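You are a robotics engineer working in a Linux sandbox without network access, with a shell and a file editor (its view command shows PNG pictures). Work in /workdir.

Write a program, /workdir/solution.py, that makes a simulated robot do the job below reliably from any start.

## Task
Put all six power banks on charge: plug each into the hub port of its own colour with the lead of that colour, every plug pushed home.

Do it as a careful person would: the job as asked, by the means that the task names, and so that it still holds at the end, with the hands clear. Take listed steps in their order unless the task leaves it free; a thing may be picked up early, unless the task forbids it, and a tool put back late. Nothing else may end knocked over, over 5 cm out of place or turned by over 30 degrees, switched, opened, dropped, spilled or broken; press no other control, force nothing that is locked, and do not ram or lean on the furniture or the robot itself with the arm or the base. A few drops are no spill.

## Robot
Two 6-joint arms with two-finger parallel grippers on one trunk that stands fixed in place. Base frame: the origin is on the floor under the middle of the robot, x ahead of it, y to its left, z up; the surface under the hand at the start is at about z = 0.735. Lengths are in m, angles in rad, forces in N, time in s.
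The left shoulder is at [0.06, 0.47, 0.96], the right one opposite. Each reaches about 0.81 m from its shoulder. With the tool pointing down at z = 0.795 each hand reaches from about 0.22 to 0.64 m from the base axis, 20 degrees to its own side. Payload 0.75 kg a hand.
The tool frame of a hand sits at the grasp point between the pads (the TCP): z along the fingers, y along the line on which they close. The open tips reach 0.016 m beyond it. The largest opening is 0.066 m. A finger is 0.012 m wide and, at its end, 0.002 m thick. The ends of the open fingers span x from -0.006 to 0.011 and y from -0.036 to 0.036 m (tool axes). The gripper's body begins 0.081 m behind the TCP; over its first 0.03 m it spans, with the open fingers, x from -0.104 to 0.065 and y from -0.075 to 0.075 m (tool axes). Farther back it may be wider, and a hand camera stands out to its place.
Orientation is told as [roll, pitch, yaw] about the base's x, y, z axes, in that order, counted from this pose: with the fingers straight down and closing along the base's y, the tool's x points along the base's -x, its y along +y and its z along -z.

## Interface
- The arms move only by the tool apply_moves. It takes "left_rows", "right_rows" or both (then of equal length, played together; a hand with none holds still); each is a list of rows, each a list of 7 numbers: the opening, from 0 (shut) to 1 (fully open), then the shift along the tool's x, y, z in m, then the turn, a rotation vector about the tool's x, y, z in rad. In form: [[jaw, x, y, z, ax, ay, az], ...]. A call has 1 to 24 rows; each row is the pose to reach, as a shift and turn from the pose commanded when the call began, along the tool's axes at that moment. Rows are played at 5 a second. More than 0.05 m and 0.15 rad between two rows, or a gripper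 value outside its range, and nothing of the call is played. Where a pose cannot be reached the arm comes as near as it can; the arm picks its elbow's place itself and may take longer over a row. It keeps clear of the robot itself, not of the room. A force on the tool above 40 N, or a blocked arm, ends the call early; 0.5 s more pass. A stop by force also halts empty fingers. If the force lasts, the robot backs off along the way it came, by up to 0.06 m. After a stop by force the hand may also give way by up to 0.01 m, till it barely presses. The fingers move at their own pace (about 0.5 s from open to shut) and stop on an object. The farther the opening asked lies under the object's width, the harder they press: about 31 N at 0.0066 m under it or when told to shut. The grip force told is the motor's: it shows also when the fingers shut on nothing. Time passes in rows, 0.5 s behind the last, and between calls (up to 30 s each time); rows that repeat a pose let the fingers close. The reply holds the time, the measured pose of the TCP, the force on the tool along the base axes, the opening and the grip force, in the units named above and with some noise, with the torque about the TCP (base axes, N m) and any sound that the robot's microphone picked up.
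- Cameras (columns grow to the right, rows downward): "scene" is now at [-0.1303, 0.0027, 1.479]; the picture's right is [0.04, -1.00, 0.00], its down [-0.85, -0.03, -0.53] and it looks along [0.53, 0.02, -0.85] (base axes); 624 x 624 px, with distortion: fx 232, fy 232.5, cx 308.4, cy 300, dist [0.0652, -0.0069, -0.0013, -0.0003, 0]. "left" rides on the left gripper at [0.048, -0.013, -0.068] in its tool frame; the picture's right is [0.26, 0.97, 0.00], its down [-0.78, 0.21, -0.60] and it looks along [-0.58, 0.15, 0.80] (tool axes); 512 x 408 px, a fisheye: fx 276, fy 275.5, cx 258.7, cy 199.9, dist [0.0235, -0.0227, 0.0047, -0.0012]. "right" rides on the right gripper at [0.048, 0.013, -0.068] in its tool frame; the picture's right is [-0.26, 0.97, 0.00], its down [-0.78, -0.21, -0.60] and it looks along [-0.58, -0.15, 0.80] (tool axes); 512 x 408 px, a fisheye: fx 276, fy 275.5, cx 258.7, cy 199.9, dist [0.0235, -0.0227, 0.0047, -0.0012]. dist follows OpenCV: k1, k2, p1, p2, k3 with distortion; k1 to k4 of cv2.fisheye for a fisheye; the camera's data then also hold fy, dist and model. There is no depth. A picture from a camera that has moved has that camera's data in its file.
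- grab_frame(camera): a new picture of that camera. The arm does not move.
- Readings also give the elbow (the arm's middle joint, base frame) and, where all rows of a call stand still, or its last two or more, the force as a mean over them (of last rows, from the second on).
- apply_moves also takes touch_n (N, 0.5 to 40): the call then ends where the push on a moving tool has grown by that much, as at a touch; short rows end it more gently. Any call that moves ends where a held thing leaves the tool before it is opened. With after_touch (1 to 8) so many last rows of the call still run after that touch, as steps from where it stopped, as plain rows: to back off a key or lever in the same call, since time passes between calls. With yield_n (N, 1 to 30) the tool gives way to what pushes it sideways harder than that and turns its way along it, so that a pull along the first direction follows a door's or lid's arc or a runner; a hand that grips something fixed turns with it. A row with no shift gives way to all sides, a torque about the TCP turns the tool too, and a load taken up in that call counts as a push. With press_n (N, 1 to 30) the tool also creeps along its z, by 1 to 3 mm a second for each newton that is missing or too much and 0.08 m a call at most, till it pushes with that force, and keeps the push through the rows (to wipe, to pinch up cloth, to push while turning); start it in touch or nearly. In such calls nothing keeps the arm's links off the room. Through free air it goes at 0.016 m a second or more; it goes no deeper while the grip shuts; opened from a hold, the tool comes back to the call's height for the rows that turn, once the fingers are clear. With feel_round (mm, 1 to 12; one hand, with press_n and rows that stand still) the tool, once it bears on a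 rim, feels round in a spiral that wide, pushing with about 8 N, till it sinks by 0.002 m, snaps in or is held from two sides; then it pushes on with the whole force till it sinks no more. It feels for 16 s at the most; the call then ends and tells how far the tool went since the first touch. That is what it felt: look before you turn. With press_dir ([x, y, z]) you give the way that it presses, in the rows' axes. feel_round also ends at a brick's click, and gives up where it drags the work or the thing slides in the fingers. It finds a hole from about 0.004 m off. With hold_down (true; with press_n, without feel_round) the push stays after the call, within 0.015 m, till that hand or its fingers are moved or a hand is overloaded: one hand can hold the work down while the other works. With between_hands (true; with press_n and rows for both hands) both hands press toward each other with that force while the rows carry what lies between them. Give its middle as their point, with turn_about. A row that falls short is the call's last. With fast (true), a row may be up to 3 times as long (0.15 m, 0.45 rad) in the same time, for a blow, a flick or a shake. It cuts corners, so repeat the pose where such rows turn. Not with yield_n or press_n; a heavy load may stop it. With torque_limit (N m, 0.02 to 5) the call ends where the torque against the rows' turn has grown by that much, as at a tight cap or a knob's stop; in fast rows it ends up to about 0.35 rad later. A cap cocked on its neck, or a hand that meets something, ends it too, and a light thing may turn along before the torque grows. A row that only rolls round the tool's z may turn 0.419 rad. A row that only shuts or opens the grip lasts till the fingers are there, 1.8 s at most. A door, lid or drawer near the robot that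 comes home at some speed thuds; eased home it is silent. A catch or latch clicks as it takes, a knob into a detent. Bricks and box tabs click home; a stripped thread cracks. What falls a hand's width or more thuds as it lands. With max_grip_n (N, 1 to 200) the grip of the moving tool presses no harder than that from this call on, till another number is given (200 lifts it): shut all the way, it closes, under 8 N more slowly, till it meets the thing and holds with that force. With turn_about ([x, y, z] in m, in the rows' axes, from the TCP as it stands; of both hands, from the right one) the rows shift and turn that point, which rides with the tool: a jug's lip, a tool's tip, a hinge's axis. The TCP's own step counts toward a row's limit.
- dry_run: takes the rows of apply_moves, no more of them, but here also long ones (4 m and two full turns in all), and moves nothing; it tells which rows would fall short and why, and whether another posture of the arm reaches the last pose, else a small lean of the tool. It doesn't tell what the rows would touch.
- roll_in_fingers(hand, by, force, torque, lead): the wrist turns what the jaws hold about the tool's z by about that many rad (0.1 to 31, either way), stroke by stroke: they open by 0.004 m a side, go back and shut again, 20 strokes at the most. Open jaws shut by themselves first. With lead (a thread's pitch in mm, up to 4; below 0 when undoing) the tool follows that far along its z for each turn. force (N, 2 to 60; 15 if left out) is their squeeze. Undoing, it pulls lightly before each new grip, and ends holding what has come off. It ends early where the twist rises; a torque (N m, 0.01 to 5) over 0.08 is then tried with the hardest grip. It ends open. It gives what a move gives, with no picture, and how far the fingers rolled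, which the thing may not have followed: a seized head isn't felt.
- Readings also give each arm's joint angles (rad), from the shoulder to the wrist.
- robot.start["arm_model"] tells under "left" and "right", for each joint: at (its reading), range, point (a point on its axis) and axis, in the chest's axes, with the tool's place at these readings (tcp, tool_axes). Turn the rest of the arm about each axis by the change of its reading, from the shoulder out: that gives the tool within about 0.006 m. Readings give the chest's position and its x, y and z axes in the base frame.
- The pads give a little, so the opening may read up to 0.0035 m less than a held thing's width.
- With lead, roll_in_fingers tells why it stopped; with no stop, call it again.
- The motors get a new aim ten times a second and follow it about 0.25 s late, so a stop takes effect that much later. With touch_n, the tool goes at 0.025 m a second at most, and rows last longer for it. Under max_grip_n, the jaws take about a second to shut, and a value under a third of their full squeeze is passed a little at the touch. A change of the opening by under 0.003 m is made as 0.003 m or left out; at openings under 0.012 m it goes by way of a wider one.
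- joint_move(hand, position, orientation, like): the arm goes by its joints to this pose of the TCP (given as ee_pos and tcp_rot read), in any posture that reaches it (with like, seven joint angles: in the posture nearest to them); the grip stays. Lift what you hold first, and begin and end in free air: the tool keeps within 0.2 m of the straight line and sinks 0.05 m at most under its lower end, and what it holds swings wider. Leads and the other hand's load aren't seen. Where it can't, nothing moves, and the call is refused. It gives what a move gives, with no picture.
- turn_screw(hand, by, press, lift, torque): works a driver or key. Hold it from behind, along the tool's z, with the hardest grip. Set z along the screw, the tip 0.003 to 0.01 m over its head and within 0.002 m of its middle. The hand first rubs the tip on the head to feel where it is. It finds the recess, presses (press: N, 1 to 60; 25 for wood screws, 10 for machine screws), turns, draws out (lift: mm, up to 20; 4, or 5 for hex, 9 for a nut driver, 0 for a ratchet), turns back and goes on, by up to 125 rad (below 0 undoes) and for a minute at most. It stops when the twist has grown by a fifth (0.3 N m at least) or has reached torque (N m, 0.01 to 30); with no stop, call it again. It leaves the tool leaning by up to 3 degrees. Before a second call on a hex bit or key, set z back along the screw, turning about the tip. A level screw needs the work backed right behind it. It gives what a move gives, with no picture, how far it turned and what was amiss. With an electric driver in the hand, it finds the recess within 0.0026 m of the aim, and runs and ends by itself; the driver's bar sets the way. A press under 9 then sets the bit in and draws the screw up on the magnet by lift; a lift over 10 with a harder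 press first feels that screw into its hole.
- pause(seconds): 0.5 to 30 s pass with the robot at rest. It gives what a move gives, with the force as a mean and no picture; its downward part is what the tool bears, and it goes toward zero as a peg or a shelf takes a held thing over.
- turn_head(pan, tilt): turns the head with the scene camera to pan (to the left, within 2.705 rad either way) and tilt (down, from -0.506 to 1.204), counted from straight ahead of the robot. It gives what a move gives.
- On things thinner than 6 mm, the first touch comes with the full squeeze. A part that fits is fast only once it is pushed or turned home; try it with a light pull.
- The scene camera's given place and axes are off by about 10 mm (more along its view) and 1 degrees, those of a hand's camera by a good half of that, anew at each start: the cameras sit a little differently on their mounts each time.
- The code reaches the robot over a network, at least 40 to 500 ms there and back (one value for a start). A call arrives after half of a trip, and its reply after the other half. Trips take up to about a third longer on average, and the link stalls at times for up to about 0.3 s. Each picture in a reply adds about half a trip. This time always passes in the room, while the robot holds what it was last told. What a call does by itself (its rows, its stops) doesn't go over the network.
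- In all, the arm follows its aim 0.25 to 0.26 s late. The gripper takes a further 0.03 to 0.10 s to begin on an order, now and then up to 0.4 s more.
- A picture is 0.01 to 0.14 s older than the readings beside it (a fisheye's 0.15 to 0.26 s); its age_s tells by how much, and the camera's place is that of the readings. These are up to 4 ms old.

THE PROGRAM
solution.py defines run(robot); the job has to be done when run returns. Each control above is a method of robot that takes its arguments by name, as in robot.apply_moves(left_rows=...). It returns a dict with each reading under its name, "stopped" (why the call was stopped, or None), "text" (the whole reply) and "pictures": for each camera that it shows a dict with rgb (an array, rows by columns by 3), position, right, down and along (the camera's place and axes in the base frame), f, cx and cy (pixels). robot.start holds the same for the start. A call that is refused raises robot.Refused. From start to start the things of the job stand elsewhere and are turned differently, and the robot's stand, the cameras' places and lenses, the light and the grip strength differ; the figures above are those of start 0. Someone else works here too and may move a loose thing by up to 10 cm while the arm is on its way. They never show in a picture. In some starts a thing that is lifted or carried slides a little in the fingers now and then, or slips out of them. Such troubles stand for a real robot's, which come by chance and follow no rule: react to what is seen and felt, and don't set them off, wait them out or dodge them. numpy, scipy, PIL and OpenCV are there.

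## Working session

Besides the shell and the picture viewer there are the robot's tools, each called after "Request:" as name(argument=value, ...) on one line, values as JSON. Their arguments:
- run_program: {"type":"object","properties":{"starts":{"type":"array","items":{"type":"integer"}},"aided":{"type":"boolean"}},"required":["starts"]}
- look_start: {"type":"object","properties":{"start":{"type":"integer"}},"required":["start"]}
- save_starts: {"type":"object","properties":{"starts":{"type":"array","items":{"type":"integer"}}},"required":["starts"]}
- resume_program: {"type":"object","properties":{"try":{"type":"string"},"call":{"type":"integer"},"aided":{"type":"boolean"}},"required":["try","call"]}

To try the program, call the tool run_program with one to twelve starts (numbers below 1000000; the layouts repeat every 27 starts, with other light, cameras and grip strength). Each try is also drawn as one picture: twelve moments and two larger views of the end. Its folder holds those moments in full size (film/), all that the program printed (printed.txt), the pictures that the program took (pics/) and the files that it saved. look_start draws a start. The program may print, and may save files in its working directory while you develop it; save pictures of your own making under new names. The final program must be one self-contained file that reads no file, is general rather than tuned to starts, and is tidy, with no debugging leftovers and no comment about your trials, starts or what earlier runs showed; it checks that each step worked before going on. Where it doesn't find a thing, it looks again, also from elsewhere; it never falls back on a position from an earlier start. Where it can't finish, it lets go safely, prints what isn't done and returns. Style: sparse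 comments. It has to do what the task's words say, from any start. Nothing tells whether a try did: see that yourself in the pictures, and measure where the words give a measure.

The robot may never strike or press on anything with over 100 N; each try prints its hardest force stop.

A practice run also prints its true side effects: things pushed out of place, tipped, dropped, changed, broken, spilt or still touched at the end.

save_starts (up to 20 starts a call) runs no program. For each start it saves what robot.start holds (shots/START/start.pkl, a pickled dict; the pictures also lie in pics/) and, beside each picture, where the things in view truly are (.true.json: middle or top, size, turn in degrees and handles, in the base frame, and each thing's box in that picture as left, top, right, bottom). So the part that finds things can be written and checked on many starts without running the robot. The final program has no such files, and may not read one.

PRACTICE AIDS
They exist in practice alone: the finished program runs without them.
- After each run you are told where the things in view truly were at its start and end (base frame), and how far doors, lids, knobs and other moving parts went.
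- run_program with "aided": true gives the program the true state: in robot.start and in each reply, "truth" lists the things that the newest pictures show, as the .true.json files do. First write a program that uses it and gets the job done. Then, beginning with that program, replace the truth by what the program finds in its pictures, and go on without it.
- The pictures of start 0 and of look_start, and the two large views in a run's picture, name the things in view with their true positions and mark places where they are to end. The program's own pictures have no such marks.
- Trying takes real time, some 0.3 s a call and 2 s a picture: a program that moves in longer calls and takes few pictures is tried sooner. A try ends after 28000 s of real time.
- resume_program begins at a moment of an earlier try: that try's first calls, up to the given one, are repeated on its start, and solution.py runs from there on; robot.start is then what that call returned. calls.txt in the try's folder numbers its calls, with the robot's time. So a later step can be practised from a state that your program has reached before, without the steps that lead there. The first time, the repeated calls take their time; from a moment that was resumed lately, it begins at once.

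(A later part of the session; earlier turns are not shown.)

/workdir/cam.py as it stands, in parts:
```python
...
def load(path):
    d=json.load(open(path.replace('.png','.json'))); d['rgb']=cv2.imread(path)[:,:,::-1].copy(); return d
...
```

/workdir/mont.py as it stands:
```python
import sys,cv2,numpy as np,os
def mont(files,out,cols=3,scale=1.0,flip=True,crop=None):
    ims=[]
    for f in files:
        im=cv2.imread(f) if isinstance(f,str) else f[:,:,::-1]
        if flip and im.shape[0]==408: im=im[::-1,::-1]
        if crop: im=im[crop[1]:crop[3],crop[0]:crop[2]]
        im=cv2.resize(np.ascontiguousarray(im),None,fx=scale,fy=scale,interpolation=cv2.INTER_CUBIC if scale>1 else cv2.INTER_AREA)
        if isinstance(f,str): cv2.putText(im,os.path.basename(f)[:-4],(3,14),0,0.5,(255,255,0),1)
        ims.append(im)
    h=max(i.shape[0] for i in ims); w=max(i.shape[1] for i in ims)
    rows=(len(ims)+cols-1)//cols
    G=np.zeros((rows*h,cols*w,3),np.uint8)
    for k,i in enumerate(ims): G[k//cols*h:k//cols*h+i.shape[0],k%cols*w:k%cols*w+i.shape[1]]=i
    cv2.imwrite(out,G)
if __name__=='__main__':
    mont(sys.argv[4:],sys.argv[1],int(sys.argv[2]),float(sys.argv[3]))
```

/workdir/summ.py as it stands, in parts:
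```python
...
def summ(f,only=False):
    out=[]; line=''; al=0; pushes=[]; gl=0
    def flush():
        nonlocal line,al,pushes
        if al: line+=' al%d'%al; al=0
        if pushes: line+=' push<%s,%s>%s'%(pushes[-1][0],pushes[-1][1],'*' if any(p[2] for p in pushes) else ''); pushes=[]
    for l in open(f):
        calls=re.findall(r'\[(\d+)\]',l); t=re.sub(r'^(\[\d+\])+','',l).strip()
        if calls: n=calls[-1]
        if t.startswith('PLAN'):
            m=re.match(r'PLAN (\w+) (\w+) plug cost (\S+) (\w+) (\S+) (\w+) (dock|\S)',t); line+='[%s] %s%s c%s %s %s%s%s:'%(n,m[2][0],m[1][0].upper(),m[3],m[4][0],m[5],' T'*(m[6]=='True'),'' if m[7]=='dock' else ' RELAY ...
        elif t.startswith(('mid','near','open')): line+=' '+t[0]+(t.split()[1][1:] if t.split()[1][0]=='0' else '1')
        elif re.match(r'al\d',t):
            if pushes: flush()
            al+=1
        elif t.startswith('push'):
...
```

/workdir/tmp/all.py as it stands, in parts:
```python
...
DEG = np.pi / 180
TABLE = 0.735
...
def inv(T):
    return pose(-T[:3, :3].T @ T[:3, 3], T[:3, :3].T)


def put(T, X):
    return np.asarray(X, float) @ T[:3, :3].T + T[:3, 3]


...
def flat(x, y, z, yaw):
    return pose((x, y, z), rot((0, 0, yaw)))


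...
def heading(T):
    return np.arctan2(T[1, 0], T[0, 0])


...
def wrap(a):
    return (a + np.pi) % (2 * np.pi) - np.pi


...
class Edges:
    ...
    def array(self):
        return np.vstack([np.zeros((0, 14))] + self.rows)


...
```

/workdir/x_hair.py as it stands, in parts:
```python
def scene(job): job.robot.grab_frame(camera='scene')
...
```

```bash
cd /workdir; python3 summ.py 030 -q; ls runs | tail -20; cat t_ferry.py t_lay.py t_line.py
```

```text
== 030_start26
 L54T [41] FERRY red left 27 [-50 114] -0 0,-1 0.86 width 2.2 STEP rW
[103] rN c0.13 l 0.35: m1 n.79 o.77 SLID al3 push<14.0,7.9>* seat(46,0.92,0.5) HOME rN
 L54T [145] FERRY yellow left 27 [-50 8] -17 0,10 0.80 width 1.1 STEP yW
 L56T [245] FERRY green left 28 [-50 -48] -17 -1,8 0.79 width 1.8 STEP gW
[307] gN c0.12 l 0.45: m1 n.66 o.57 SLID al3 push<14.0,7.3>* seat(39,0.78,0.2) HOME gN
 L54T [342] FERRY blue right 27 [-35 -89] -0 2,3 0.86 width 1.9 STEP bW
 L42T [358] FERRY blue right 29 [-35 -89] -0 -4,4 0.73 width 0.0 !! [360] missed the blue cord
 L52F  L45F  L41T [373] FERRY blue right 29 [-35 -89] -0 -4,6 0.74 width 0.0 !! [375] missed the blue cord
 L52F  L52F  L42T [388] FERRY blue right 29 [-35 -89] -0 -2,-1 0.49 width 0.0 !! [391] missed the blue cord
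 L42T [400] FERRY blue right 29 [-35 -89] -0 -1,3 0.79 width 0.0 !! [402] missed the blue cord
[411] bW c0.00 l 0.45: m.95 n.68 o.72 SLID al3 push<14.0,8.7>* seat(61,1.00,0.1) HOME bW
[449] bN c0.32 r 0.55: m.92 n.74 o.72 SLID al7 push<22.0,3.4> al2 push<18.0,8.5>* seat(44,0.92,0.4) HOME bN
 L54T [512] FERRY pink right 27 [ -35 -145] -0 0,4 0.91 width 0.0 !! [514] missed the pink cord
 L54T [524] FERRY pink right 27 [ -35 -145] -0 0,3 0.89 width 0.0 !! [526] missed the pink cord
 L53T [536] FERRY pink right 26 [ -35 -145] -0 1,4 0.85 width 2.6 STEP pW
 !! [621] did not find the pink lead
 !! [655] did not find the pink lead
 !! [689] did not find the pink lead
 !! [723] did not find the pink lead
 !! [757] did not find the pink lead
 !! [791] did not find the pink lead
[836] wN c0.00 r 0.45: m.91 n.80 o.67 SLID al6 push<16.0,6.6>* seat(44,0.85,-0.4) HOME wN
 !! [914] did not find the pink lead
 !! [948] did not find the pink lead
 !! [982] did not find the pink lead
 !! [1016] did not find the pink lead
 !! [1050] did not find the pink lead
 !! [1084] did not find the pink lead
 !! [1118] did not find the pink lead
 !! [1152] did not find the pink lead
RESULT 10 home; tries 35 missing pW pN
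== 030_start4
 L54T [45] FERRY red left 33 [-50 129] 34 -7,-2 0.94 width 1.4 STEP rW
 L55T [61] FERRY red left 31 [-50 129] 34 -6,1 0.87 width 1.9 STEP rW
 L29F  L55T [81] FERRY red left 23 [-50 129] 34 -9,0 0.97 width 1.4 STEP rW
 L29F  L52F  L52F [103] FERRY red left 24 [-65 129] 52 SHORT ['stops so far: 1, the hardest at 40 N', 'stopped in row 4 (left !! [106] the left hand was stopped
 L49T [115] FERRY red left 31 [-35 129] -0 -7,-2 0.98 width 1.7 STEP rW
[132] rW c0.14 l 0.45: m.95 n.86 !! [136] something is in the way of the left hand
[142] rW c0.14 l 0.45: m.79 n.82 !! [146] something is in the way of the left hand
[160] TUG rW left 9 -1,2 0.99 width 1.9 STEP rW
[176] rW c0.65 l 0.12: m.86 n.89 !! [180] something is in the way of the left hand
[187] rW c0.65 l 0.12: m.86 n.83 !! [191] something is in the way of the left hand
[205] TUG rN left 9 0,-1 0.98 width 1.9 STEP rN
[228] TUG rW left 8 -5,0 0.98 width 2.2 STEP rW
[247] rW c0.78 l 0.0 RELAY: m.87 n.86 !! [251] something is in the way of the left hand
[264] rW c0.81 l 0.0 RELAY: m.89 n.75 !! [268] something is in the way of the left hand
[279] rN c0.56 l 0.0 RELAY: m.72 n.69 !! [283] something is in the way of the left hand
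 L53T [289] FERRY yellow left 18 [-35 -7] -0 SHORT ['stops so far: 2, the hardest at 46 N', 'stopped in row 5 (left !! [292] the left hand was stopped
 L55T [300] FERRY yellow left 17 [-35 23] -0 SHORT ['stops so far: 3, the hardest at 46 N', 'stopped in row 5 (left !! [303] the left hand was stopped
 L55T [311] FERRY yellow left 15 [-35 -7] -0 -5,1 0.98 width 1.9 STEP yW
 L28F  L17F  L17F  !! [332] could not follow the yellow cord
 L27F  L26F  L23F  !! [338] could not follow the yellow cord
 L22F  L14F  L27F  !! [344] could not follow the yellow cord
 L28F  L22F  L22F  !! [350] could not follow the yellow cord
 L27F  L26F  L24F  !! [356] could not follow the yellow cord
 L27F  L26F  L23F  !! [362] could not follow the yellow cord
 L56T [364] FERRY green left 24 [-35 -78] -17 0,0 0.88 width 0.0 !! [366] missed the green cord
RESULT 0 home; tries 25 missing rW rN yW yN gW gN bW bN pW pN wW wN
== 030_start7
 L55T  !! [49] NOTE green lies on red
 L54T [51] FERRY green left 25 [ -65 -108] -0 -3,-7 0.90 width 2.0 STEP gW
 L54T [67] FERRY red left 25 [-50 114] 17 -4,5 0.83 width 1.8 STEP rW
 L16F  !! [81] could not follow the red cord
 L41T [83] FERRY red left 29 [-50 114] 17 -4,1 0.69 width 0.9 STEP rW
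 L55T [188] FERRY yellow left 27 [-50 8] -17 -1,-2 0.99 width 2.0 STEP yW
 L56T [202] FERRY yellow right 26 [-50 8] -0 SHORT ["right hand out of reach, approached as far as the arm can: row !! [202] the right hand was stopped
 L52F  L52F  L54T [213] FERRY yellow left 29 [-50 8] -17 -17,-6 0.95 width 0.0 !! [216] missed the yellow cord
 L56T [225] FERRY yellow left 30 [-50 8] -0 -17,-13 0.69 width 0.0 !! [228] missed the yellow cord
 L54T [238] FERRY yellow left 29 [-50 8] -17 -25,-9 0.74 width 0.0 !! [241] missed the yellow cord
 L54T [406] FERRY blue right 33 [ -50 -104] -0 -9,1 0.90 width 2.2 STEP bW
 L55T [422] FERRY blue right 33 [ -50 -104] -0 -12,14 0.96 width 1.5 STEP bW
 L54T [437] FERRY blue right 27 [ -50 -104] -0 -9,15 0.94 width 1.1 STEP bW
[488] bN c0.00 r 0.45: m1 n.96 o.93 SLID al2 push<9.5,1.6>* seat(50,0.98,-0.3) HOME bN
 L54T [532] FERRY pink right 33 [ -50 -145] -0 -9,-3 0.84 width 2.6 STEP pW
 L53T [548] pW c0.66 r 0.12: m.95 n.96 o.88 SLID SLID SLID SLID SLID al5 push<16.0,9.1>* seat(62,0.95,-0.) HOME pW
 L55T [640] wW c0.68 r 0.12: m.92 n.86 o.70 SLID SLID SLID al4 !! [667] could not make out the port
 !! [690] could not make out the hub's ports
 !! [704] could not make out the hub's ports
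 !! [720] could not make out the hub's ports
 !! [736] could not make out the hub's ports
 !! [750] could not make out the hub's ports
 !! [764] could not make out the hub's ports
 !! [778] could not make out the hub's ports
 !! [792] could not make out the hub's ports
 !! [806] could not make out the hub's ports
 !! [822] could not make out the hub's ports
 L19F  L52F  L52F [842] FERRY white right 26 [ -50 -216] -0 -7,4 0.96 width 1.3 STEP wW
RESULT 10 home; tries 35 missing wW wN
== 030_start8
 L54T [41] FERRY red left 27 [-50 129] -0 -1,-5 0.94 width 1.9 STEP rW
 L54T [137] FERRY yellow left 27 [-50 8] -0 -2,2 0.69 width 1.4 STEP yW
 L55T [235] FERRY green left 27 [-50 -48] -0 -2,-3 0.79 width 1.9 STEP gW
[293] gN c0.08 l 0.55: m1 n.93 o.86 SLID al2 push<16.0,7.8>* seat(37,0.82,0.5) HOME gN
 L56T [325] FERRY blue right 28 [ -50 -104] -0 -4,-11 0.92 width 2.4 STEP bW
 L55T [420] FERRY pink right 27 [ -50 -160] -0 -11,-3 0.99 width 0.0 !! [422] missed the pink cord
 L55T [432] FERRY pink right 29 [ -50 -160] -0 -11,-3 0.99 width 2.2 STEP pW
 L56T [449] FERRY pink right 28 [ -50 -160] -0 -3,12 0.99 width 2.2 STEP pW
 seat(62,0.98,-0.4) seat(39,0.78,-0.1) seat(60,0.95,0.3) seat(45,0.90,0.8) seat(59,0.94,0.2) seat(39,0.78,0.6) seat(53,0.84,0.4) seat(37,0.77,0.4) seat(63,1.00,-0.) seat(50,1.00,0.5) seat(65,0.96,-0.2) seat(45,0.87,-1.) CHECKED 12 652
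RESULT 12 home; tries 19 missing
026_start7
027_start10
027_start11
027_start12
027_start13
027_start14
027_start15
027_start16
027_start17
027_start18
027_start19
027_start8
027_start9
028_start26
028_start8
029_start4
030_start26
030_start4
030_start7
030_start8
from dev import *
import time
info=pickle.load(open('tmp/lay.pkl','rb'))
class R: pass
HP=[]
for t in np.arange(-26,27)*0.005:
    a=min(abs(t)/0.025,np.pi/2); HP.append((0.025*(1-np.cos(a))+abs(t)-0.025*a,-np.sign(t)*0.025*np.sin(a),0.002))
HP=np.array(HP)
for s in [int(a) for a in sys.argv[1:]] or range(27):
    S,names=info[s]; S=moved(S,(0.02,0,0))
    r=R(); r.start=pickle.load(open('shots/%d/start.pkl'%s,'rb')); arms=[Arm(r,'left'),Arm(r,'right')]
    scene=Picture(r.start['pictures']['scene']); xs=np.arange(0.15, S[0, 3] - 0.08, 0.003)
    light = np.median(scene.from_above(scene.rgb.mean(-1), xs, S[1, 3] + np.linspace(-0.25, 0.25, 50), TABLE)[0], 1)
    dark = np.flatnonzero(light < 0.72 * light[-5:].mean()); edge=(xs[dark[-1]] if len(dark) else xs[0])+0.02
    out='%2d'%s; 
    for c in range(6):
        P=[names.get(name((c,kd))) for kd in (0,1)]; L=names.get('short %s lead'%COLOURS[c])
        if all(P):
            a=(P[0]['yaw']+90)*DEG; ce=np.mean([t['centre'] for t in P],0); F=flat(ce[0],ce[1],TABLE,a)@pose(-0.14*EX)
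        elif L: F=flat(L['centre'][0]-0.07,L['centre'][1],TABLE,0)
        else: continue
        plugs={(k,kd) for k in range(c) for kd in (0,1)}
        taken=np.vstack([np.full((1,3),9.)]+[put(S,lattice((-0.13,PORT_Y[k]-0.06,0),(0,PORT_Y[k]+0.01,0),0.015)) for k in range(c)])
        room=Room(S,plugs,edge); t0=time.time()
        import io,contextlib
        with contextlib.redirect_stdout(io.StringIO()) as o: p=plan_ferry(arms,put(F,HP),np.zeros(len(HP)),*places(c,room,taken),room)
        if p is None: out+=' | %s NONE      '%COLOURS[c][0]; continue
        X=inv(S)@p[3]; out+=' | %s%s %s i%d%s %4.0f %4.0f %3.0f'%(COLOURS[c][0],p[0].hand[0],o.getvalue().split()[2],p[1]-26,'H'*(len(p[2])<7),*(X[:2,3]-berth(c))*1e3,heading(X)/DEG)
    print(out,'%.1f'%(time.time()-t0),flush=True)
from dev import *
info=pickle.load(open('tmp/lay.pkl','rb'))
COL=[(230,30,30),(220,190,0),(20,160,50),(30,70,230),(240,110,180),(90,90,90)]
ims=[]
for s in range(27):
    S,names=info[s]; k=350
    im=np.full((190,400,3),255,np.uint8)
    px=lambda p:(int(200-p[1]*k),int(190-(p[0]-0.17)*k))
    cv2.polylines(im,[np.array([px(put(S,c)) for c in ((0,-.185,0),(0,.185,0),(.16,.185,0),(.16,-.185,0))])],True,(0,0,0),1)
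    for c in range(6):
        cv2.circle(im,px(put(S,port((c,0))[:3,3])),3,COL[c],-1)
        P=[names.get(name((c,kd))) for kd in (0,1)]; L=names.get('short %s lead'%COLOURS[c])
        for t in P:
            if t:
                a=(t['yaw']+90)*DEG; d=np.array([np.cos(a),np.sin(a),0]); ce=np.array(t['centre'])
                cv2.line(im,px(ce+0.02*d),px(ce-0.02*d),COL[c],4); cv2.line(im,px(ce),px(ce-0.14*d),COL[c],1)
        if not any(P) and L: cv2.circle(im,px(L['centre']),6,COL[c],1)
    cv2.putText(im,str(s),(3,14),0,0.5,(0,0,0),1); cv2.rectangle(im,(0,0),(399,189),(200,200,200),1); ims.append(im)
mont(ims,'tmp/a.png',4,1,flip=False)
from dev import *
# python3 t_line.py RUN n n n ... | RUN all [from to]
S=shots(sys.argv[1])
if sys.argv[2]=='all':
    lo,hi=(int(a) for a in sys.argv[3:5]) if len(sys.argv)>3 else (0,1e9)
    ns=[n for n,d in S.items() if ('line' in d or d['tag']=='hover') and lo<=n<=hi]
else: ns=[int(a) for a in sys.argv[2:]]; ns=[min(S,key=lambda k:abs(k-n)) for n in ns]
def over(d,p,im):
    if 'line' in d:
        for k,uv in enumerate(p.pixels(d['line'])):
            if k%2==0: cv2.circle(im,tuple(np.rint(uv).astype(int).tolist()),1,(0,0,0),-1)
    return im
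sheet(S,ns[:16],'tmp/a.png',4,0.78,over=over)
```

```bash
cd /workdir; sed -n '/^\(\[[0-9]*\]\)*FERRY red left 24/,/^.*TUG wide red/p' runs/030_start4/printed.txt | cut -c1-420 | head -70; cat > t_play.py <<'E'
from dev import *
P=pickle.load(open(sorted(glob.glob('runs/'+sys.argv[1]+'*'))[0]+'/plays.pkl','rb'))
lo,hi=int(sys.argv[2]),int(sys.argv[3])
np.set_printoptions(precision=1,linewidth=250)
for p in P:
    if lo<=p['n']<=hi: print(p['n'],p['hand'][0],'read',p['read'][:3,3]*1e3,'z',p['read'][:3,2]*100,'x',p['read'][:3,0]*100,'aim',p['last'][-1][:3,3]*1e3,'F',p['force'],'q',np.array(p['raw'])*57.3,[t[:150] for t in p['text']])
E
python3 t_play.py 030_start4 103 108;  python3 t_play.py 030_start4 131 137; python3 t_play.py 030_start4 289 304
```

```text
FERRY red left 24 [-65. 129.] 52
[106]   SHORT ['stops so far: 1, the hardest at 40 N', 'stopped in row 4 (left hand): the force on the tool passed its limit at 40 N (the readings are from after the stop); the commanded pose is now the measured one']
the left hand was stopped; trying again
[115]   saw wide red plug 0.64 [338.7 108.4] 10
   saw narrow red plug 0.59 [268.   92.3] -165
   saw wide yellow plug 0.49 [317.7 262.4] 15
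   saw narrow yellow plug 0.54 [185.  224.2] -130
   saw narrow yellow plug 0.53 [181.9 213.1] 145
  line red 49 True
   lies [-25.1 102.4   4. ] [ 0.   0.  13.4] 0.31 [-94.8  82.1   4. ] [  -0.    -0.  -161.6] 0.00
  ferry cost 1.71 left 6 7 [-35. 129.   0.] [ 0.  0. -0.] [32.7 14.5 11.6] [ -46.7   -3.4 -165.6]
FERRY red left 31 [-35. 129.] -0
[118]  tug shift -7,-2 0.98 width 1.7 [-0.4 -2.2 10.1] [-2.   3.3 -1. ]
STEP wide red plug 128
[132]   saw wide red plug 0.91 [344.6 137.7] -15
PLAN wide red plug cost 0.14 left 0.45 False dock from [-21. 132.   4.] [  0.    0.  -11.6]
[134] mid 0.95 73 [346.7 137.3 736.9] [  0.2   1.7 -13.1]
[136] near 0.86 63 [347.  137.5 736.9] [  0.2   1.8 -13.1] 0.82
something is in the way of the left hand; trying again
[142]   saw wide red plug 0.73 [344.1 138.1] -15
PLAN wide red plug cost 0.14 left 0.45 False dock from [-21.5 132.3   4. ] [  0.    0.  -11.6]
[144] mid 0.79 61 [346.5 137.4 736.4] [ -0.    1.7 -13.1]
[146] near 0.82 60 [346.7 137.4 736.9] [  0.2   1.5 -13.1] 0.82
something is in the way of the left hand; trying again
[152]   saw wide red plug 0.75 [345.4 137. ] -15
[154][156][158][160]  cord  36 [[-0.059, 0.14, 0.002], [-0.083, 0.138, 0.002], [-0.104, 0.124, 0.002], [-0.127, 0.114, 0.003], [-0.151, 0.11, 0.001], [-0.168, 0.127, 0.001], [-0.156, 0.146, 0.006], [-0.134, 0.156, 0.01]]
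TUG wide red plug left 9 [-96.4 130.   13.3] [165.7  50.5 -25. ] by [-38.6  10.4  16. ]
105 l read [220.   46.3 777.8] z [-48.9  13.6 -86.2] x [ 83.2 -22.3 -50.7] aim [216.2  47.4 773.4] F [ 2.1 -2.5  4.2] q [  60.2   49.3    0.    73.1   21.2   81.  -142.6] []
107 l read [212.3  53.1 757.3] z [-48.9  13.6 -86.2] x [ 83.2 -22.3 -50.7] aim [206.6  54.3 753.4] F [ 2.2 -2.7  3.6] q [  60.6   50.     0.    76.4   21.6   77.2 -143.8] []
108 l read [210.3  55.5 754.1] z [-49.7  14.8 -85.5] x [ 82.7 -21.9 -51.8] aim [205.6  54.3 753.2] F [-5.5  7.9  2.7] q [  60.7   50.5    0.    76.4   21.7   77.5 -143.8] []
131 l read [304.8 162.4 871.7] z [  -0.5    0.5 -100. ] x [-100.    -1.2    0.5] aim [306.9 161.7 875.9] F [-2.8  3.2  0.8] q [ 51.5  16.2   0.  106.    0.1  58.3  52.1] ['stops so far: 1, the hardest at 40 N']
133 l read [304.4 146.4 802.4] z [ 42.5 -11.8 -89.7] x [-86.9  22.2 -44.1] aim [305.1 146.1 803.5] F [ 0.9 -2.2  3.7] q [ 62.1  20.2   0.  122.9 -47.1  25.9  88.6] ['stops so far: 1, the hardest at 40 N']
135 l read [318.4 145.  765. ] z [ 42.8  -9.7 -89.9] x [-87.8  19.2 -43.9] aim [322.7 138.5 769.4] F [-3.8  5.4  3.7] q [ 60.5  27.5   0.  120.3 -54.5  23.4  97.3] ['stops so far: 1, the hardest at 40 N']
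137 l read [318.6 144.6 762.3] z [ 42.8  -9.4 -89.9] x [-88.   18.5 -43.9] aim [321.  137.3 766.6] F [-4.   5.4  4.7] q [ 60.6  28.1   0.  120.1 -55.4  23.4  98.5] ['stops so far: 1, the hardest at 40 N']
291 l read [214.5 252.9 773.4] z [-49.4 -18.8 -84.9] x [ 78.9  31.2 -52.9] aim [213.8 252.7 774.7] F [ 1.9 -1.1  3.7] q [  35.3   23.7    0.   129.5   34.3   51.2 -150.7] ['stops so far: 1, the hardest at 40 N']
293 l read [208.3 251.2 756.1] z [-48.6 -19.4 -85.3] x [ 79.4  31.1 -52.3] aim [206.3 251.6 757.4] F [ 2.8 -1.2  4.4] q [  36.3   26.3    0.   130.5   37.    47.4 -153.5] ['stops so far: 1, the hardest at 40 N']
294 l read [207.6 251.4 753.2] z [-49.5 -20.  -84.6] x [ 78.2  32.2 -53.4] aim [211.7 247.5 741.3] F [1.4 0.  4.1] q [  35.9   27.3    0.   130.4   37.7   47.7 -153.8] ['stops so far: 2, the hardest at 46 N', 'stopped in row 5 (left hand): the force on the tool passed its limit at 46 N (the readings are from after the stop); the commanded pose is now the mea']
295 l read [226.7 254.5 782.9] z [-47.9 -21.1 -85.2] x [ 79.4  31.  -52.3] aim [231.3 252.5 787.3] F [-2.1  0.8 -6.2] q [  33.5   22.2    0.   128.7   33.6   52.5 -151.2] ['stops so far: 2, the hardest at 46 N']
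296 l read [228.1 254.5 902.2] z [-46.7 -21.6 -85.8] x [ 80.3  30.2 -51.3] aim [230.6 252.9 908.5] F [ 0.1 -0.4 -6.9] q [  33.4    3.     0.   124.6   27.4   72.  -138.6] ['stops so far: 2, the hardest at 46 N']
299 l read [229.  233.8 906. ] z [  -0.5    0.3 -100. ] x [-100.    -1.2    0.5] aim [234.3 226.7 909.2] F [-4.2  6.1 -0.3] q [ 54.3  -4.3   0.  126.1   0.2  58.6  54.9] ['stops so far: 2, the hardest at 46 N']
302 l read [216.8 253.8 779.1] z [-29.2  -6.5 -95.4] x [ 92.9  21.6 -29.9] aim [217.5 253.6 777.9] F [ 2.1 -2.8  4. ] q [  43.4   17.2    0.   132.7   21.5   42.1 -141.1] ['stops so far: 2, the hardest at 46 N']
304 l read [213.9 253.2 762. ] z [-28.6  -6.7 -95.6] x [ 93.1  21.7 -29.4] aim [212.5 253.3 761.4] F [ 2.2 -2.3  3.8] q [  43.9   20.1    0.   133.3   23.4   38.4 -142.9] ['stops so far: 2, the hardest at 46 N']
```

```bash
cd /workdir; grep -m3 '^\(\[[0-9]*\]\)*S ' runs/030_start4/printed.txt | cut -c1-400; python3 t_play.py 030_start4 109 109 | cut -c1-200;  python3 t_play.py 030_start4 138 139| cut -c1-200; python3 t_play.py 030_start4 305 305| cut -c1-200; python3 t_play.py 030_start4 181 183| cut -c1-200;python3 t_play.py 030_start4 284 286| cut -c1-200; python3 t_line.py 030_start4 106 132 134 136 180 251 292 303
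```

```text
S [357.7   4.7 735. ] [ 0.   0.  -3.4] edge 0.225 [(array([ 0. ,  0.2, -1.2]), array([ 0.3,  0.2, -0.7])), (array([-0. , -0.2, -0.2]), array([-1.1, -0.4,  1.7]))]
109 l read [210.3  55.1 753.6] z [-50.3  15.9 -85. ] x [ 81.9 -22.7 -52.7] aim [208.2  48.3 738.4] F [ 0.7 -0.4  2.2] q [  60.7   51.1    0.    75.4   21.6   78.6 -144.2] ['stops so far: 1, the hardes
138 l read [319.4 141.2 760.7] z [ 44.1 -10.6 -89.1] x [-87.   19.1 -45.4] aim [320.3 137.8 756.3] F [-7.9  9.6 20.5] q [ 60.9  28.6   0.  120.  -58.9  23.  101.8] ['stops so far: 1, the hardest at 40
139 l read [306.5 142.9 786.2] z [ 44.3 -10.8 -89. ] x [-86.9  19.4 -45.6] aim [308.6 140.7 797.5] F [ 4.8 -6.9 -7.6] q [ 62.6  23.5   0.  122.  -53.   25.4  96.8] ['stops so far: 1, the hardest at 40
305 l read [213.2 254.2 752.9] z [-29.2  -7.3 -95.4] x [ 92.7  22.4 -30.1] aim [211.5 253.9 743.8] F [1.  0.5 3.7] q [  43.6   21.9    0.   133.5   24.9   36.8 -144.4] ['stops so far: 3, the hardest a
181 l read [287.6 147.7 761.4] z [ 12.   -4.4 -99.2] x [-93.9  31.9 -12.8] aim [290.9 142.9 765.9] F [-5.8  7.1  2.7] q [ 57.   27.6   0.  115.   -8.3  31.7  45.1] ['stops so far: 1, the hardest at 40
182 l read [287.6 147.7 763.1] z [ 12.1  -4.5 -99.2] x [-94.2  30.9 -12.9] aim [291.6 144.4 774.3] F [ 4.5 -6.7 -5.8] q [ 57.   27.4   0.  115.1  -8.3  31.8  45.6] ['stops so far: 1, the hardest at 40
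183 l read [287.7 147.8 759.3] z [ 12.3  -4.8 -99.1] x [-94.1  31.2 -13.2] aim [288.7 149.9 752.8] F [-3.4  2.4 26.1] q [ 57.   27.9   0.  115.3  -8.5  31.   45.7] ['stops so far: 1, the hardest at 40
284 l read [271.8 163.6 760.1] z [   0.7   -0.2 -100. ] x [-91.1  41.1  -0.7] aim [272.  161.4 762.2] F [ 0.9 -0.4  3.5] q [ 55.5  27.4   0.  115.6  -0.5  36.7  31.6] ['stops so far: 1, the hardest at
285 l read [272.2 162.9 758.6] z [   0.8   -0.9 -100. ] x [-90.7  42.1  -1.1] aim [273.7 162.8 752. ] F [-4.9  4.5 27. ] q [ 55.4  27.5   0.  115.7  -0.1  36.2  30.6] ['stops so far: 1, the hardest at
286 l read [274.4 162.5 791.4] z [   1.3   -1.6 -100. ] x [-90.7  42.1  -1.8] aim [278.8 154.6 804. ] F [ 0.5 -0.7 -5.9] q [ 55.2  22.6   0.  115.4   0.   40.9  30.3] ['stops so far: 1, the hardest at
```

View /workdir/tmp/a.png

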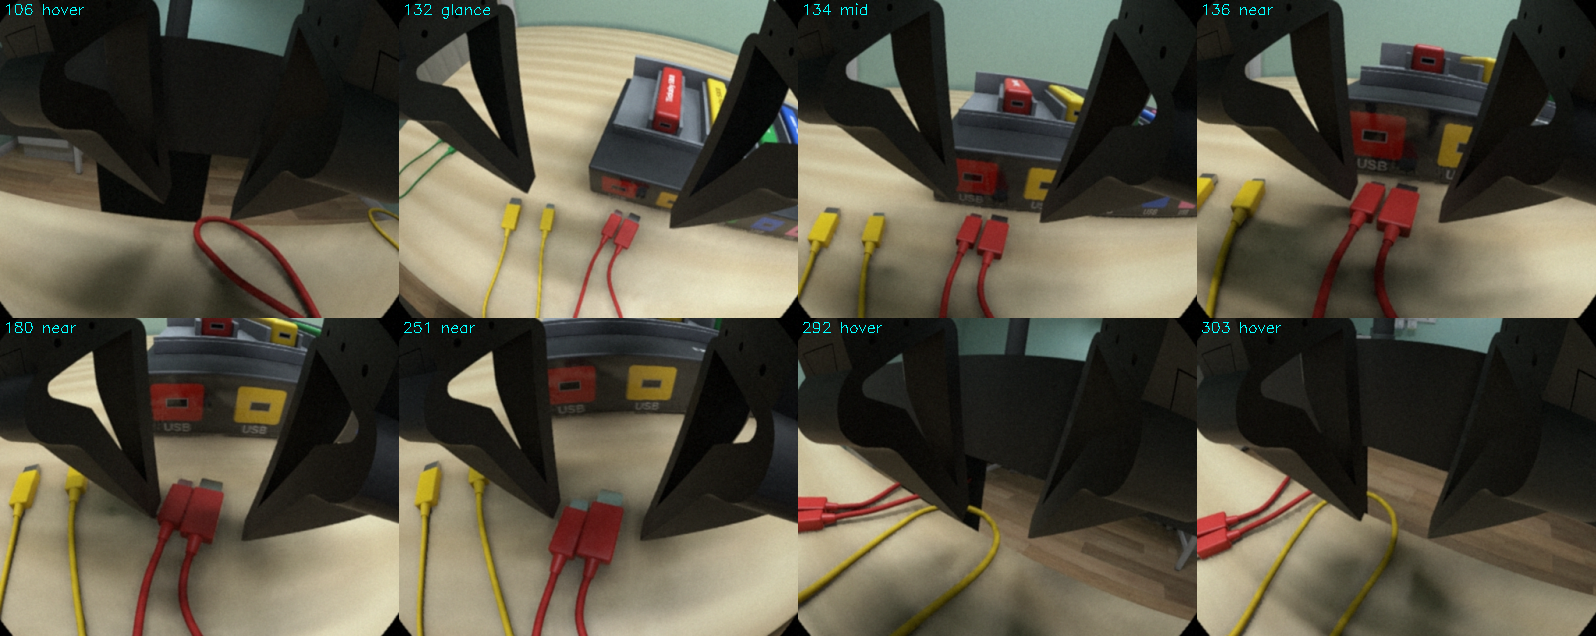

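```bash
cd /workdir; ls runs/029_start4/pics | grep scene; ls runs/028_start8/pics | grep scene; ls runs/030_start26/ runs/030_start26/film; grep -a -E 'FERRY|ferry cost|tug shift|^(\[[0-9]+\])*S ' runs/030_start26/printed.txt | cut -c1-200; python3 t_line.py 030_start26 358 360 373 375 391 402 512 514 526 536 538 552 556 560
```

```text
000_scene.json
000_scene.png
000_scene.json
000_scene.png
018_scene.json
018_scene.png
068_scene.json
068_scene.png
071_scene.json
071_scene.png
073_scene.json
073_scene.png
075_scene.json
075_scene.png
101_scene.json
101_scene.png
104_scene.json
104_scene.png
106_scene.json
106_scene.png
108_scene.json
108_scene.png
134_scene.json
134_scene.png
137_scene.json
137_scene.png
139_scene.json
139_scene.png
141_scene.json
141_scene.png
runs/030_start26/:
calls.txt
film
film.png
pics
plays.pkl
printed.txt
shots.pkl
solution.py

runs/030_start26/film:
00_0s.png
01_46s.png
02_96s.png
03_157s.png
04_255s.png
05_406s.png
06_662s.png
07_817s.png
08_1010s.png
09_1243s.png
10_1534s.png
11_1866s.png
S [450.1  17.1 735. ] [  0.    0.  -10.1] edge 0.311 [(array([ 0.1,  0.6, -0.9]), array([-0.9,  1.3,  2.1])), (array([-0.1, -0.6, -0.4]), array([2.4, 0.9, 1.4]))]
  ferry cost 0.21 left 0 7 [-50. 114.   0.] [ 0.  0. -0.] [ 0.  0. 14.] [ 0.   0.  88.8]
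FERRY red left 27 [-50. 114.] -0
[43]  tug shift 0,-1 0.86 width 2.2 [-1.  -5.   0.9] [7.2 0.2 0.1]
  ferry cost 0.35 left 0 7 [-50.   8.   0.] [  0.    0.  -17.2] [ 0.  0. 14.] [ 0.   0.  89.2]
FERRY yellow left 27 [-50.   8.] -17
[147]  tug shift 0,10 0.80 width 1.1 [ 1.4 -1.7  8.2] [-0.8 -0.4 -3.3]
  ferry cost 0.60 left 0 7 [-50. -48.   0.] [  0.    0.  -17.2] [ 0.   4.7 13.3] [-13.5  13.5  89.1]
FERRY green left 28 [-50. -48.] -17
[247]  tug shift -1,8 0.79 width 1.8 [-1.9 -2.9 -0.3] [-4.7  2.1  7.3]
  ferry cost 0.89 right 0 7 [-35. -89.   0.] [ 0.  0. -0.] [ 0.  0. 14.] [ 0.   0.  92.4]
FERRY blue right 27 [-35. -89.] -0
[344]  tug shift 2,3 0.86 width 1.9 [0.2 3.2 2.1] [-7.  -3.4  5.1]
  ferry cost 1.40 right 4 7 [-35. -89.   0.] [ 0.  0. -0.] [19.1 -5.8 14. ] [  0.    0.  -22.9]
FERRY blue right 29 [-35. -89.] -0
[360]  tug shift -4,4 0.73 width 0.0 [-1.3 -0.9 -0.8] [-1.9 -4.5  3.1]
  ferry cost 1.24 right 4 7 [-35. -89.   0.] [ 0.  0. -0.] [17.6 -9.  14. ] [  0.    0.  -35.1]
FERRY blue right 29 [-35. -89.] -0
[375]  tug shift -4,6 0.74 width 0.0 [-0.2 -0.3  1.9] [-1.6 -3.4  3.7]
  ferry cost 1.33 right 4 7 [-35. -89.   0.] [ 0.  0. -0.] [22.7 -8.  13.3] [ 24.4  -3.6 161.7]
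FERRY blue right 29 [-35. -89.] -0
[391]  tug shift -2,-1 0.49 width 0.0 [2.4 1.5 0.8] [-1.2 -2.5  3.1]
  ferry cost 1.24 right 4 7 [-35. -89.   0.] [ 0.  0. -0.] [18.5 -5.7 14. ] [  0.    0.  -21.8]
FERRY blue right 29 [-35. -89.] -0
[402]  tug shift -1,3 0.79 width 0.0 [-0.4 -1.1 -1.3] [-2.6 -6.4  3.8]
  ferry cost 1.27 right 0 7 [ -35. -145.    0.] [ 0.  0. -0.] [ 0.  0. 14.] [ 0.   0.  91.7]
FERRY pink right 27 [ -35. -145.] -0
[514]  tug shift 0,4 0.91 width 0.0 [-0.3  7.1  7.6] [ 0.2  0.2 -7.6]
  ferry cost 1.38 right 0 7 [ -35. -145.    0.] [ 0.  0. -0.] [ 0.  0. 14.] [ 0.   0.  93.1]
FERRY pink right 27 [ -35. -145.] -0
[526]  tug shift 0,3 0.89 width 0.0 [-6.2  6.2  7.5] [ 5.7  1.3 -5.8]
  ferry cost 1.46 right 0 7 [ -35. -145.    0.] [ 0.  0. -0.] [ 0.  0. 14.] [ 0.  0. 94.]
FERRY pink right 26 [ -35. -145.] -0
[538]  tug shift 1,4 0.85 width 2.6 [-1.2  3.9  4.2] [ 2.9  0.9 -1.8]
```

View /workdir/tmp/a.png

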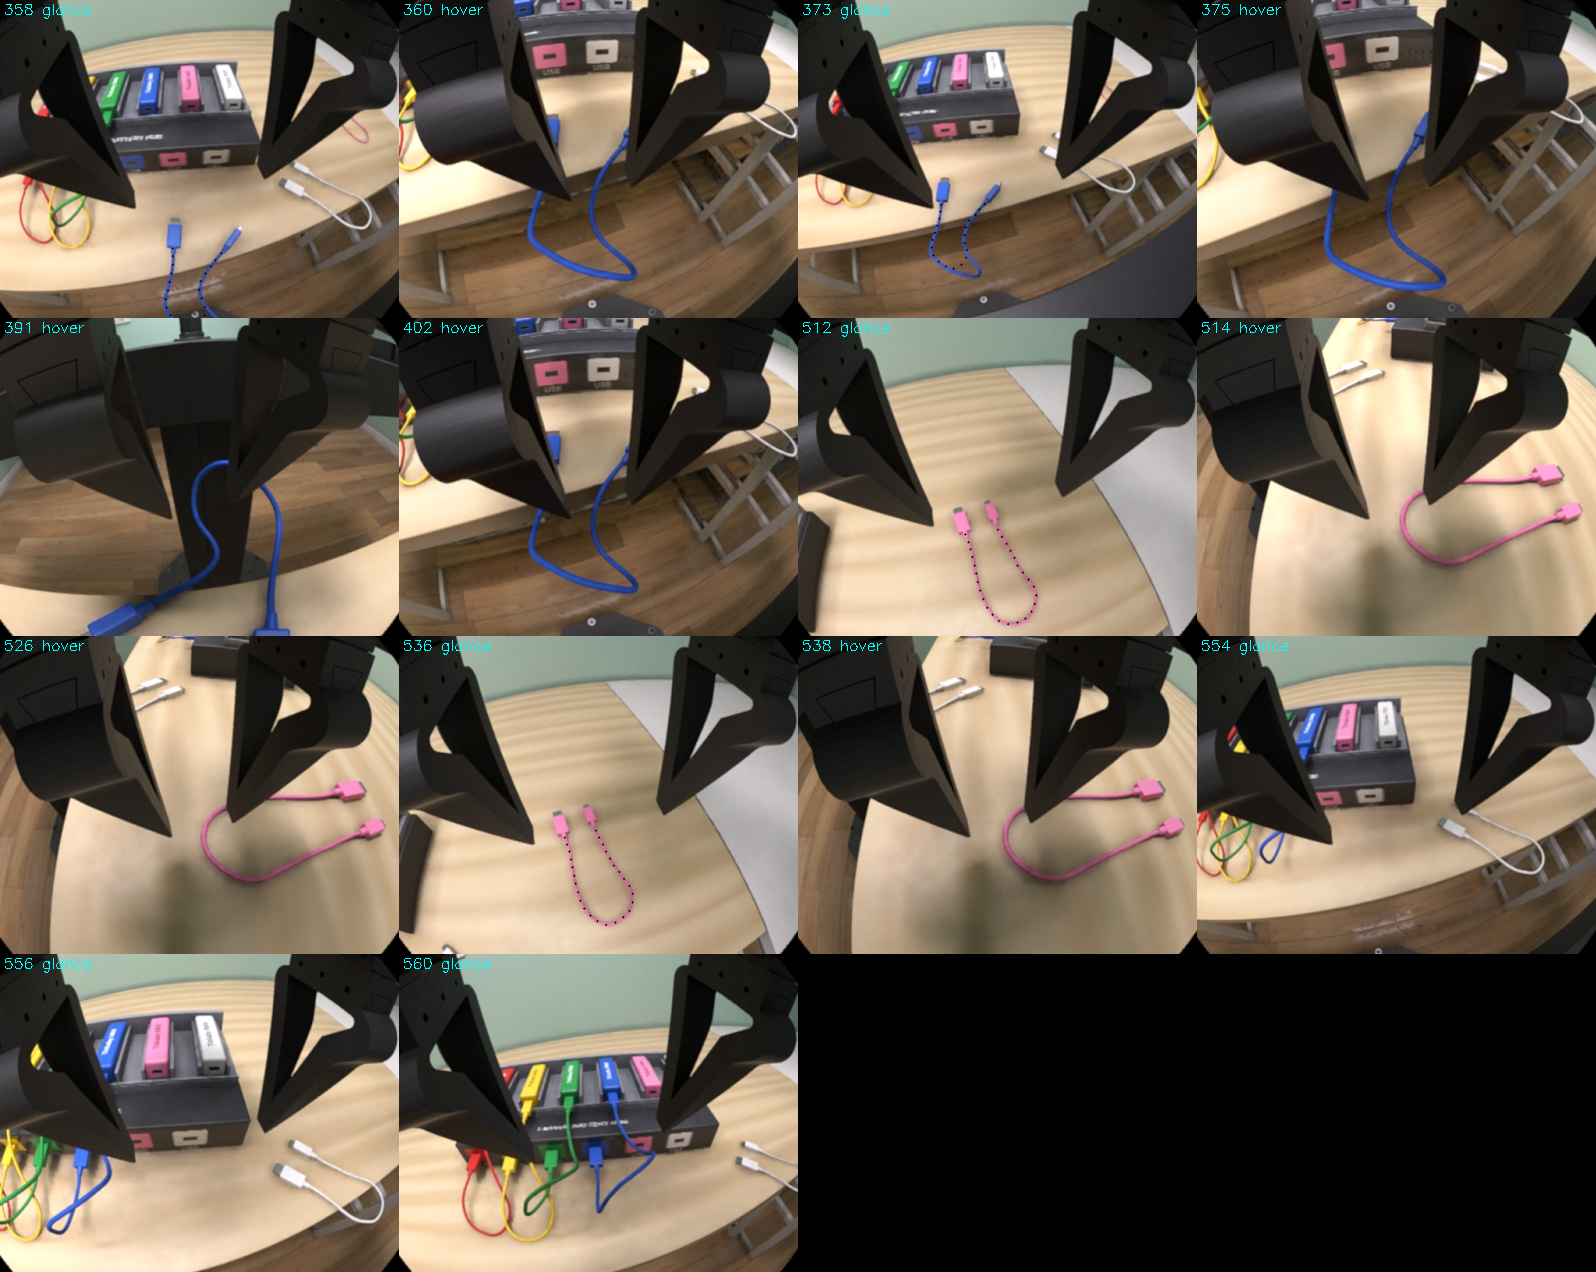

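```bash
cd /workdir; cat > t_land.py <<'E'
from dev import *
import re
for d in sorted(sum([glob.glob('runs/%s*'%a) for a in sys.argv[1:]],[])):
    L=[re.sub(r'^(\[\d+\])+','',l).strip() for l in open(d+'/printed.txt')]
    S=None; cur=None
    for l in L:
        num=lambda s:[float(x) for x in re.findall(r'-?\d+\.?\d*',s)]
        if l.startswith('S ['): v=num(l); S=flat(v[0]/1e3,v[1]/1e3,TABLE,v[5]*DEG)
        if l.startswith('ferry cost'): fc=l
        if l.startswith('FERRY'): cur=dict(c=l.split()[1],l=l,fc=fc,saw={},done=False)
        elif cur and l.startswith('STEP'): cur['done']=True
        elif cur and not cur['done'] and 'again' in l: cur=None
        elif cur and cur['done'] and l.startswith('saw') and cur['c'] in l:
            v=num(l); k=l.split()[1]
            if v[0]>cur['saw'].get(k,(0,))[0]: cur['saw'][k]=v
        elif cur and cur['done'] and l.startswith(('line','PLAN')):
            sp=num(cur['l'].split(None,4)[4]); F=S@flat(sp[0]/1e3,sp[1]/1e3,0,sp[2]*DEG)
            o=' '.join('%s%.2f(%4.0f %4.0f %4.0f)'%(k[0],v[0],*(put(inv(F),(v[1]/1e3,v[2]/1e3,TABLE))[:2]*1e3),wrap(v[3]*DEG-heading(F))/DEG) for k,v in sorted(cur['saw'].items(),reverse=True))
            g=num(cur['fc'].rsplit('[',1)[1])
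            print(d[5:],cur['c'][:3],cur['fc'].split()[3][0],'off',cur['fc'].split()[4],'n',cur['fc'].split()[5],np.round(g).astype(int),o); cur=None
E
python3 t_land.py 028 029 030
```

```text
030_start26 red l off 0 n 7 [ 0  0 89] w0.93(   8   10   -5) n0.91(  -6  -53   -5)
030_start26 yel l off 0 n 7 [ 0  0 89] w0.96(  10   20    2) n0.97(  -2  -56  -13)
030_start26 gre l off 0 n 7 [-14  14  89] w0.96( -44   12   -8) n0.96( -46  -30   -3)
030_start26 blu r off 0 n 7 [ 0  0 92] w0.96( -46   20   -5) n0.74( -59  -54  -40)
030_start26 pin r off 0 n 7 [ 0  0 94] n0.39(  23   67 -100)
030_start4 red l off 6 n 7 [  0   0 164] w0.94(  -4  -19   -6) n0.92(  14  -36   -1)
030_start4 red l off 4 n 7 [ 45  -6 158] w0.97(   1  -33  -31) n0.98(  16  -16  -21)
030_start4 red l off -4 n 7 [ 42 -10 149] w0.65(   6  -36  -21) n0.55( -63  -14  164)
030_start4 red l off 6 n 7 [ -47   -3 -166] w0.91(  14    3  -12)
030_start4 yel l off -12 n 7 [ 26  -2 170] w0.61(  16   34    8) n0.60( -93   37  178)
030_start7 gre l off -2 n 6 [ -15  -12 -102] 
030_start7 red l off -2 n 7 [ 0  0 75] w0.98( -50   59   30) n0.97( -61    7   35)
030_start7 red l off 4 n 7 [ 21  -8 138] w0.94( -48   14   16) n0.95( -76  -57  -60)
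030_start7 yel l off 0 n 6 [  0   0 -92] w0.70(   2   32  -11) n0.98( -21  -31  -51)
030_start7 blu r off 6 n 7 [ 22  -6 146] w0.89(  -1  -46  -27) n0.83(   5  -62  -13)
030_start7 blu r off 6 n 7 [ 28  16 144] w0.96(  -0  -40  -32) n0.97(  16  -59  -13)
030_start7 blu r off 0 n 7 [ 28   5 108] w0.96(  -9   37    2) n0.93(  11  -48   -2)
030_start7 pin r off 6 n 7 [  0   0 152] w0.98( -46   16   47) n0.98(   2  -59   -7)
030_start8 red l off 0 n 7 [  0   0 -89] w0.96(   5   29    3) n0.97(  -2  -43   -7)
030_start8 yel l off 0 n 7 [13 14 90] w0.96(   7    9   -2) n0.83( -13  -56  -12)
030_start8 gre l off 0 n 7 [-13  14  84] w0.93(  10   11   -2) n0.96(  11  -27   -2)
030_start8 blu r off 0 n 7 [  0   0 -89] w0.97( -42   41   -7) n0.99( -57  -31    8)
030_start8 pin r off 2 n 7 [  0   0 116] w0.98( -11   -5  -22) n0.87(   5  -61  -12)
030_start8 pin r off 0 n 7 [  0   0 106] w0.98( -15   12  -17) n0.98(   6  -46   -7)
```

```bash
cd /workdir; python3 - <<'E'
from dev import *
import glob
F=sorted(glob.glob('runs/028_start8/pics/*scene.png'))[2:]
ims=[]
for f in F[:12]:
    im=cv2.imread(f)[:,:,::-1][200:460,130:470]
    ims.append(cv2.resize(np.ascontiguousarray(im),None,fx=1.2,fy=1.2,interpolation=cv2.INTER_CUBIC))
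mont(ims,'tmp/a.png',4,1,flip=False)
E
```

```text
(no output)
```

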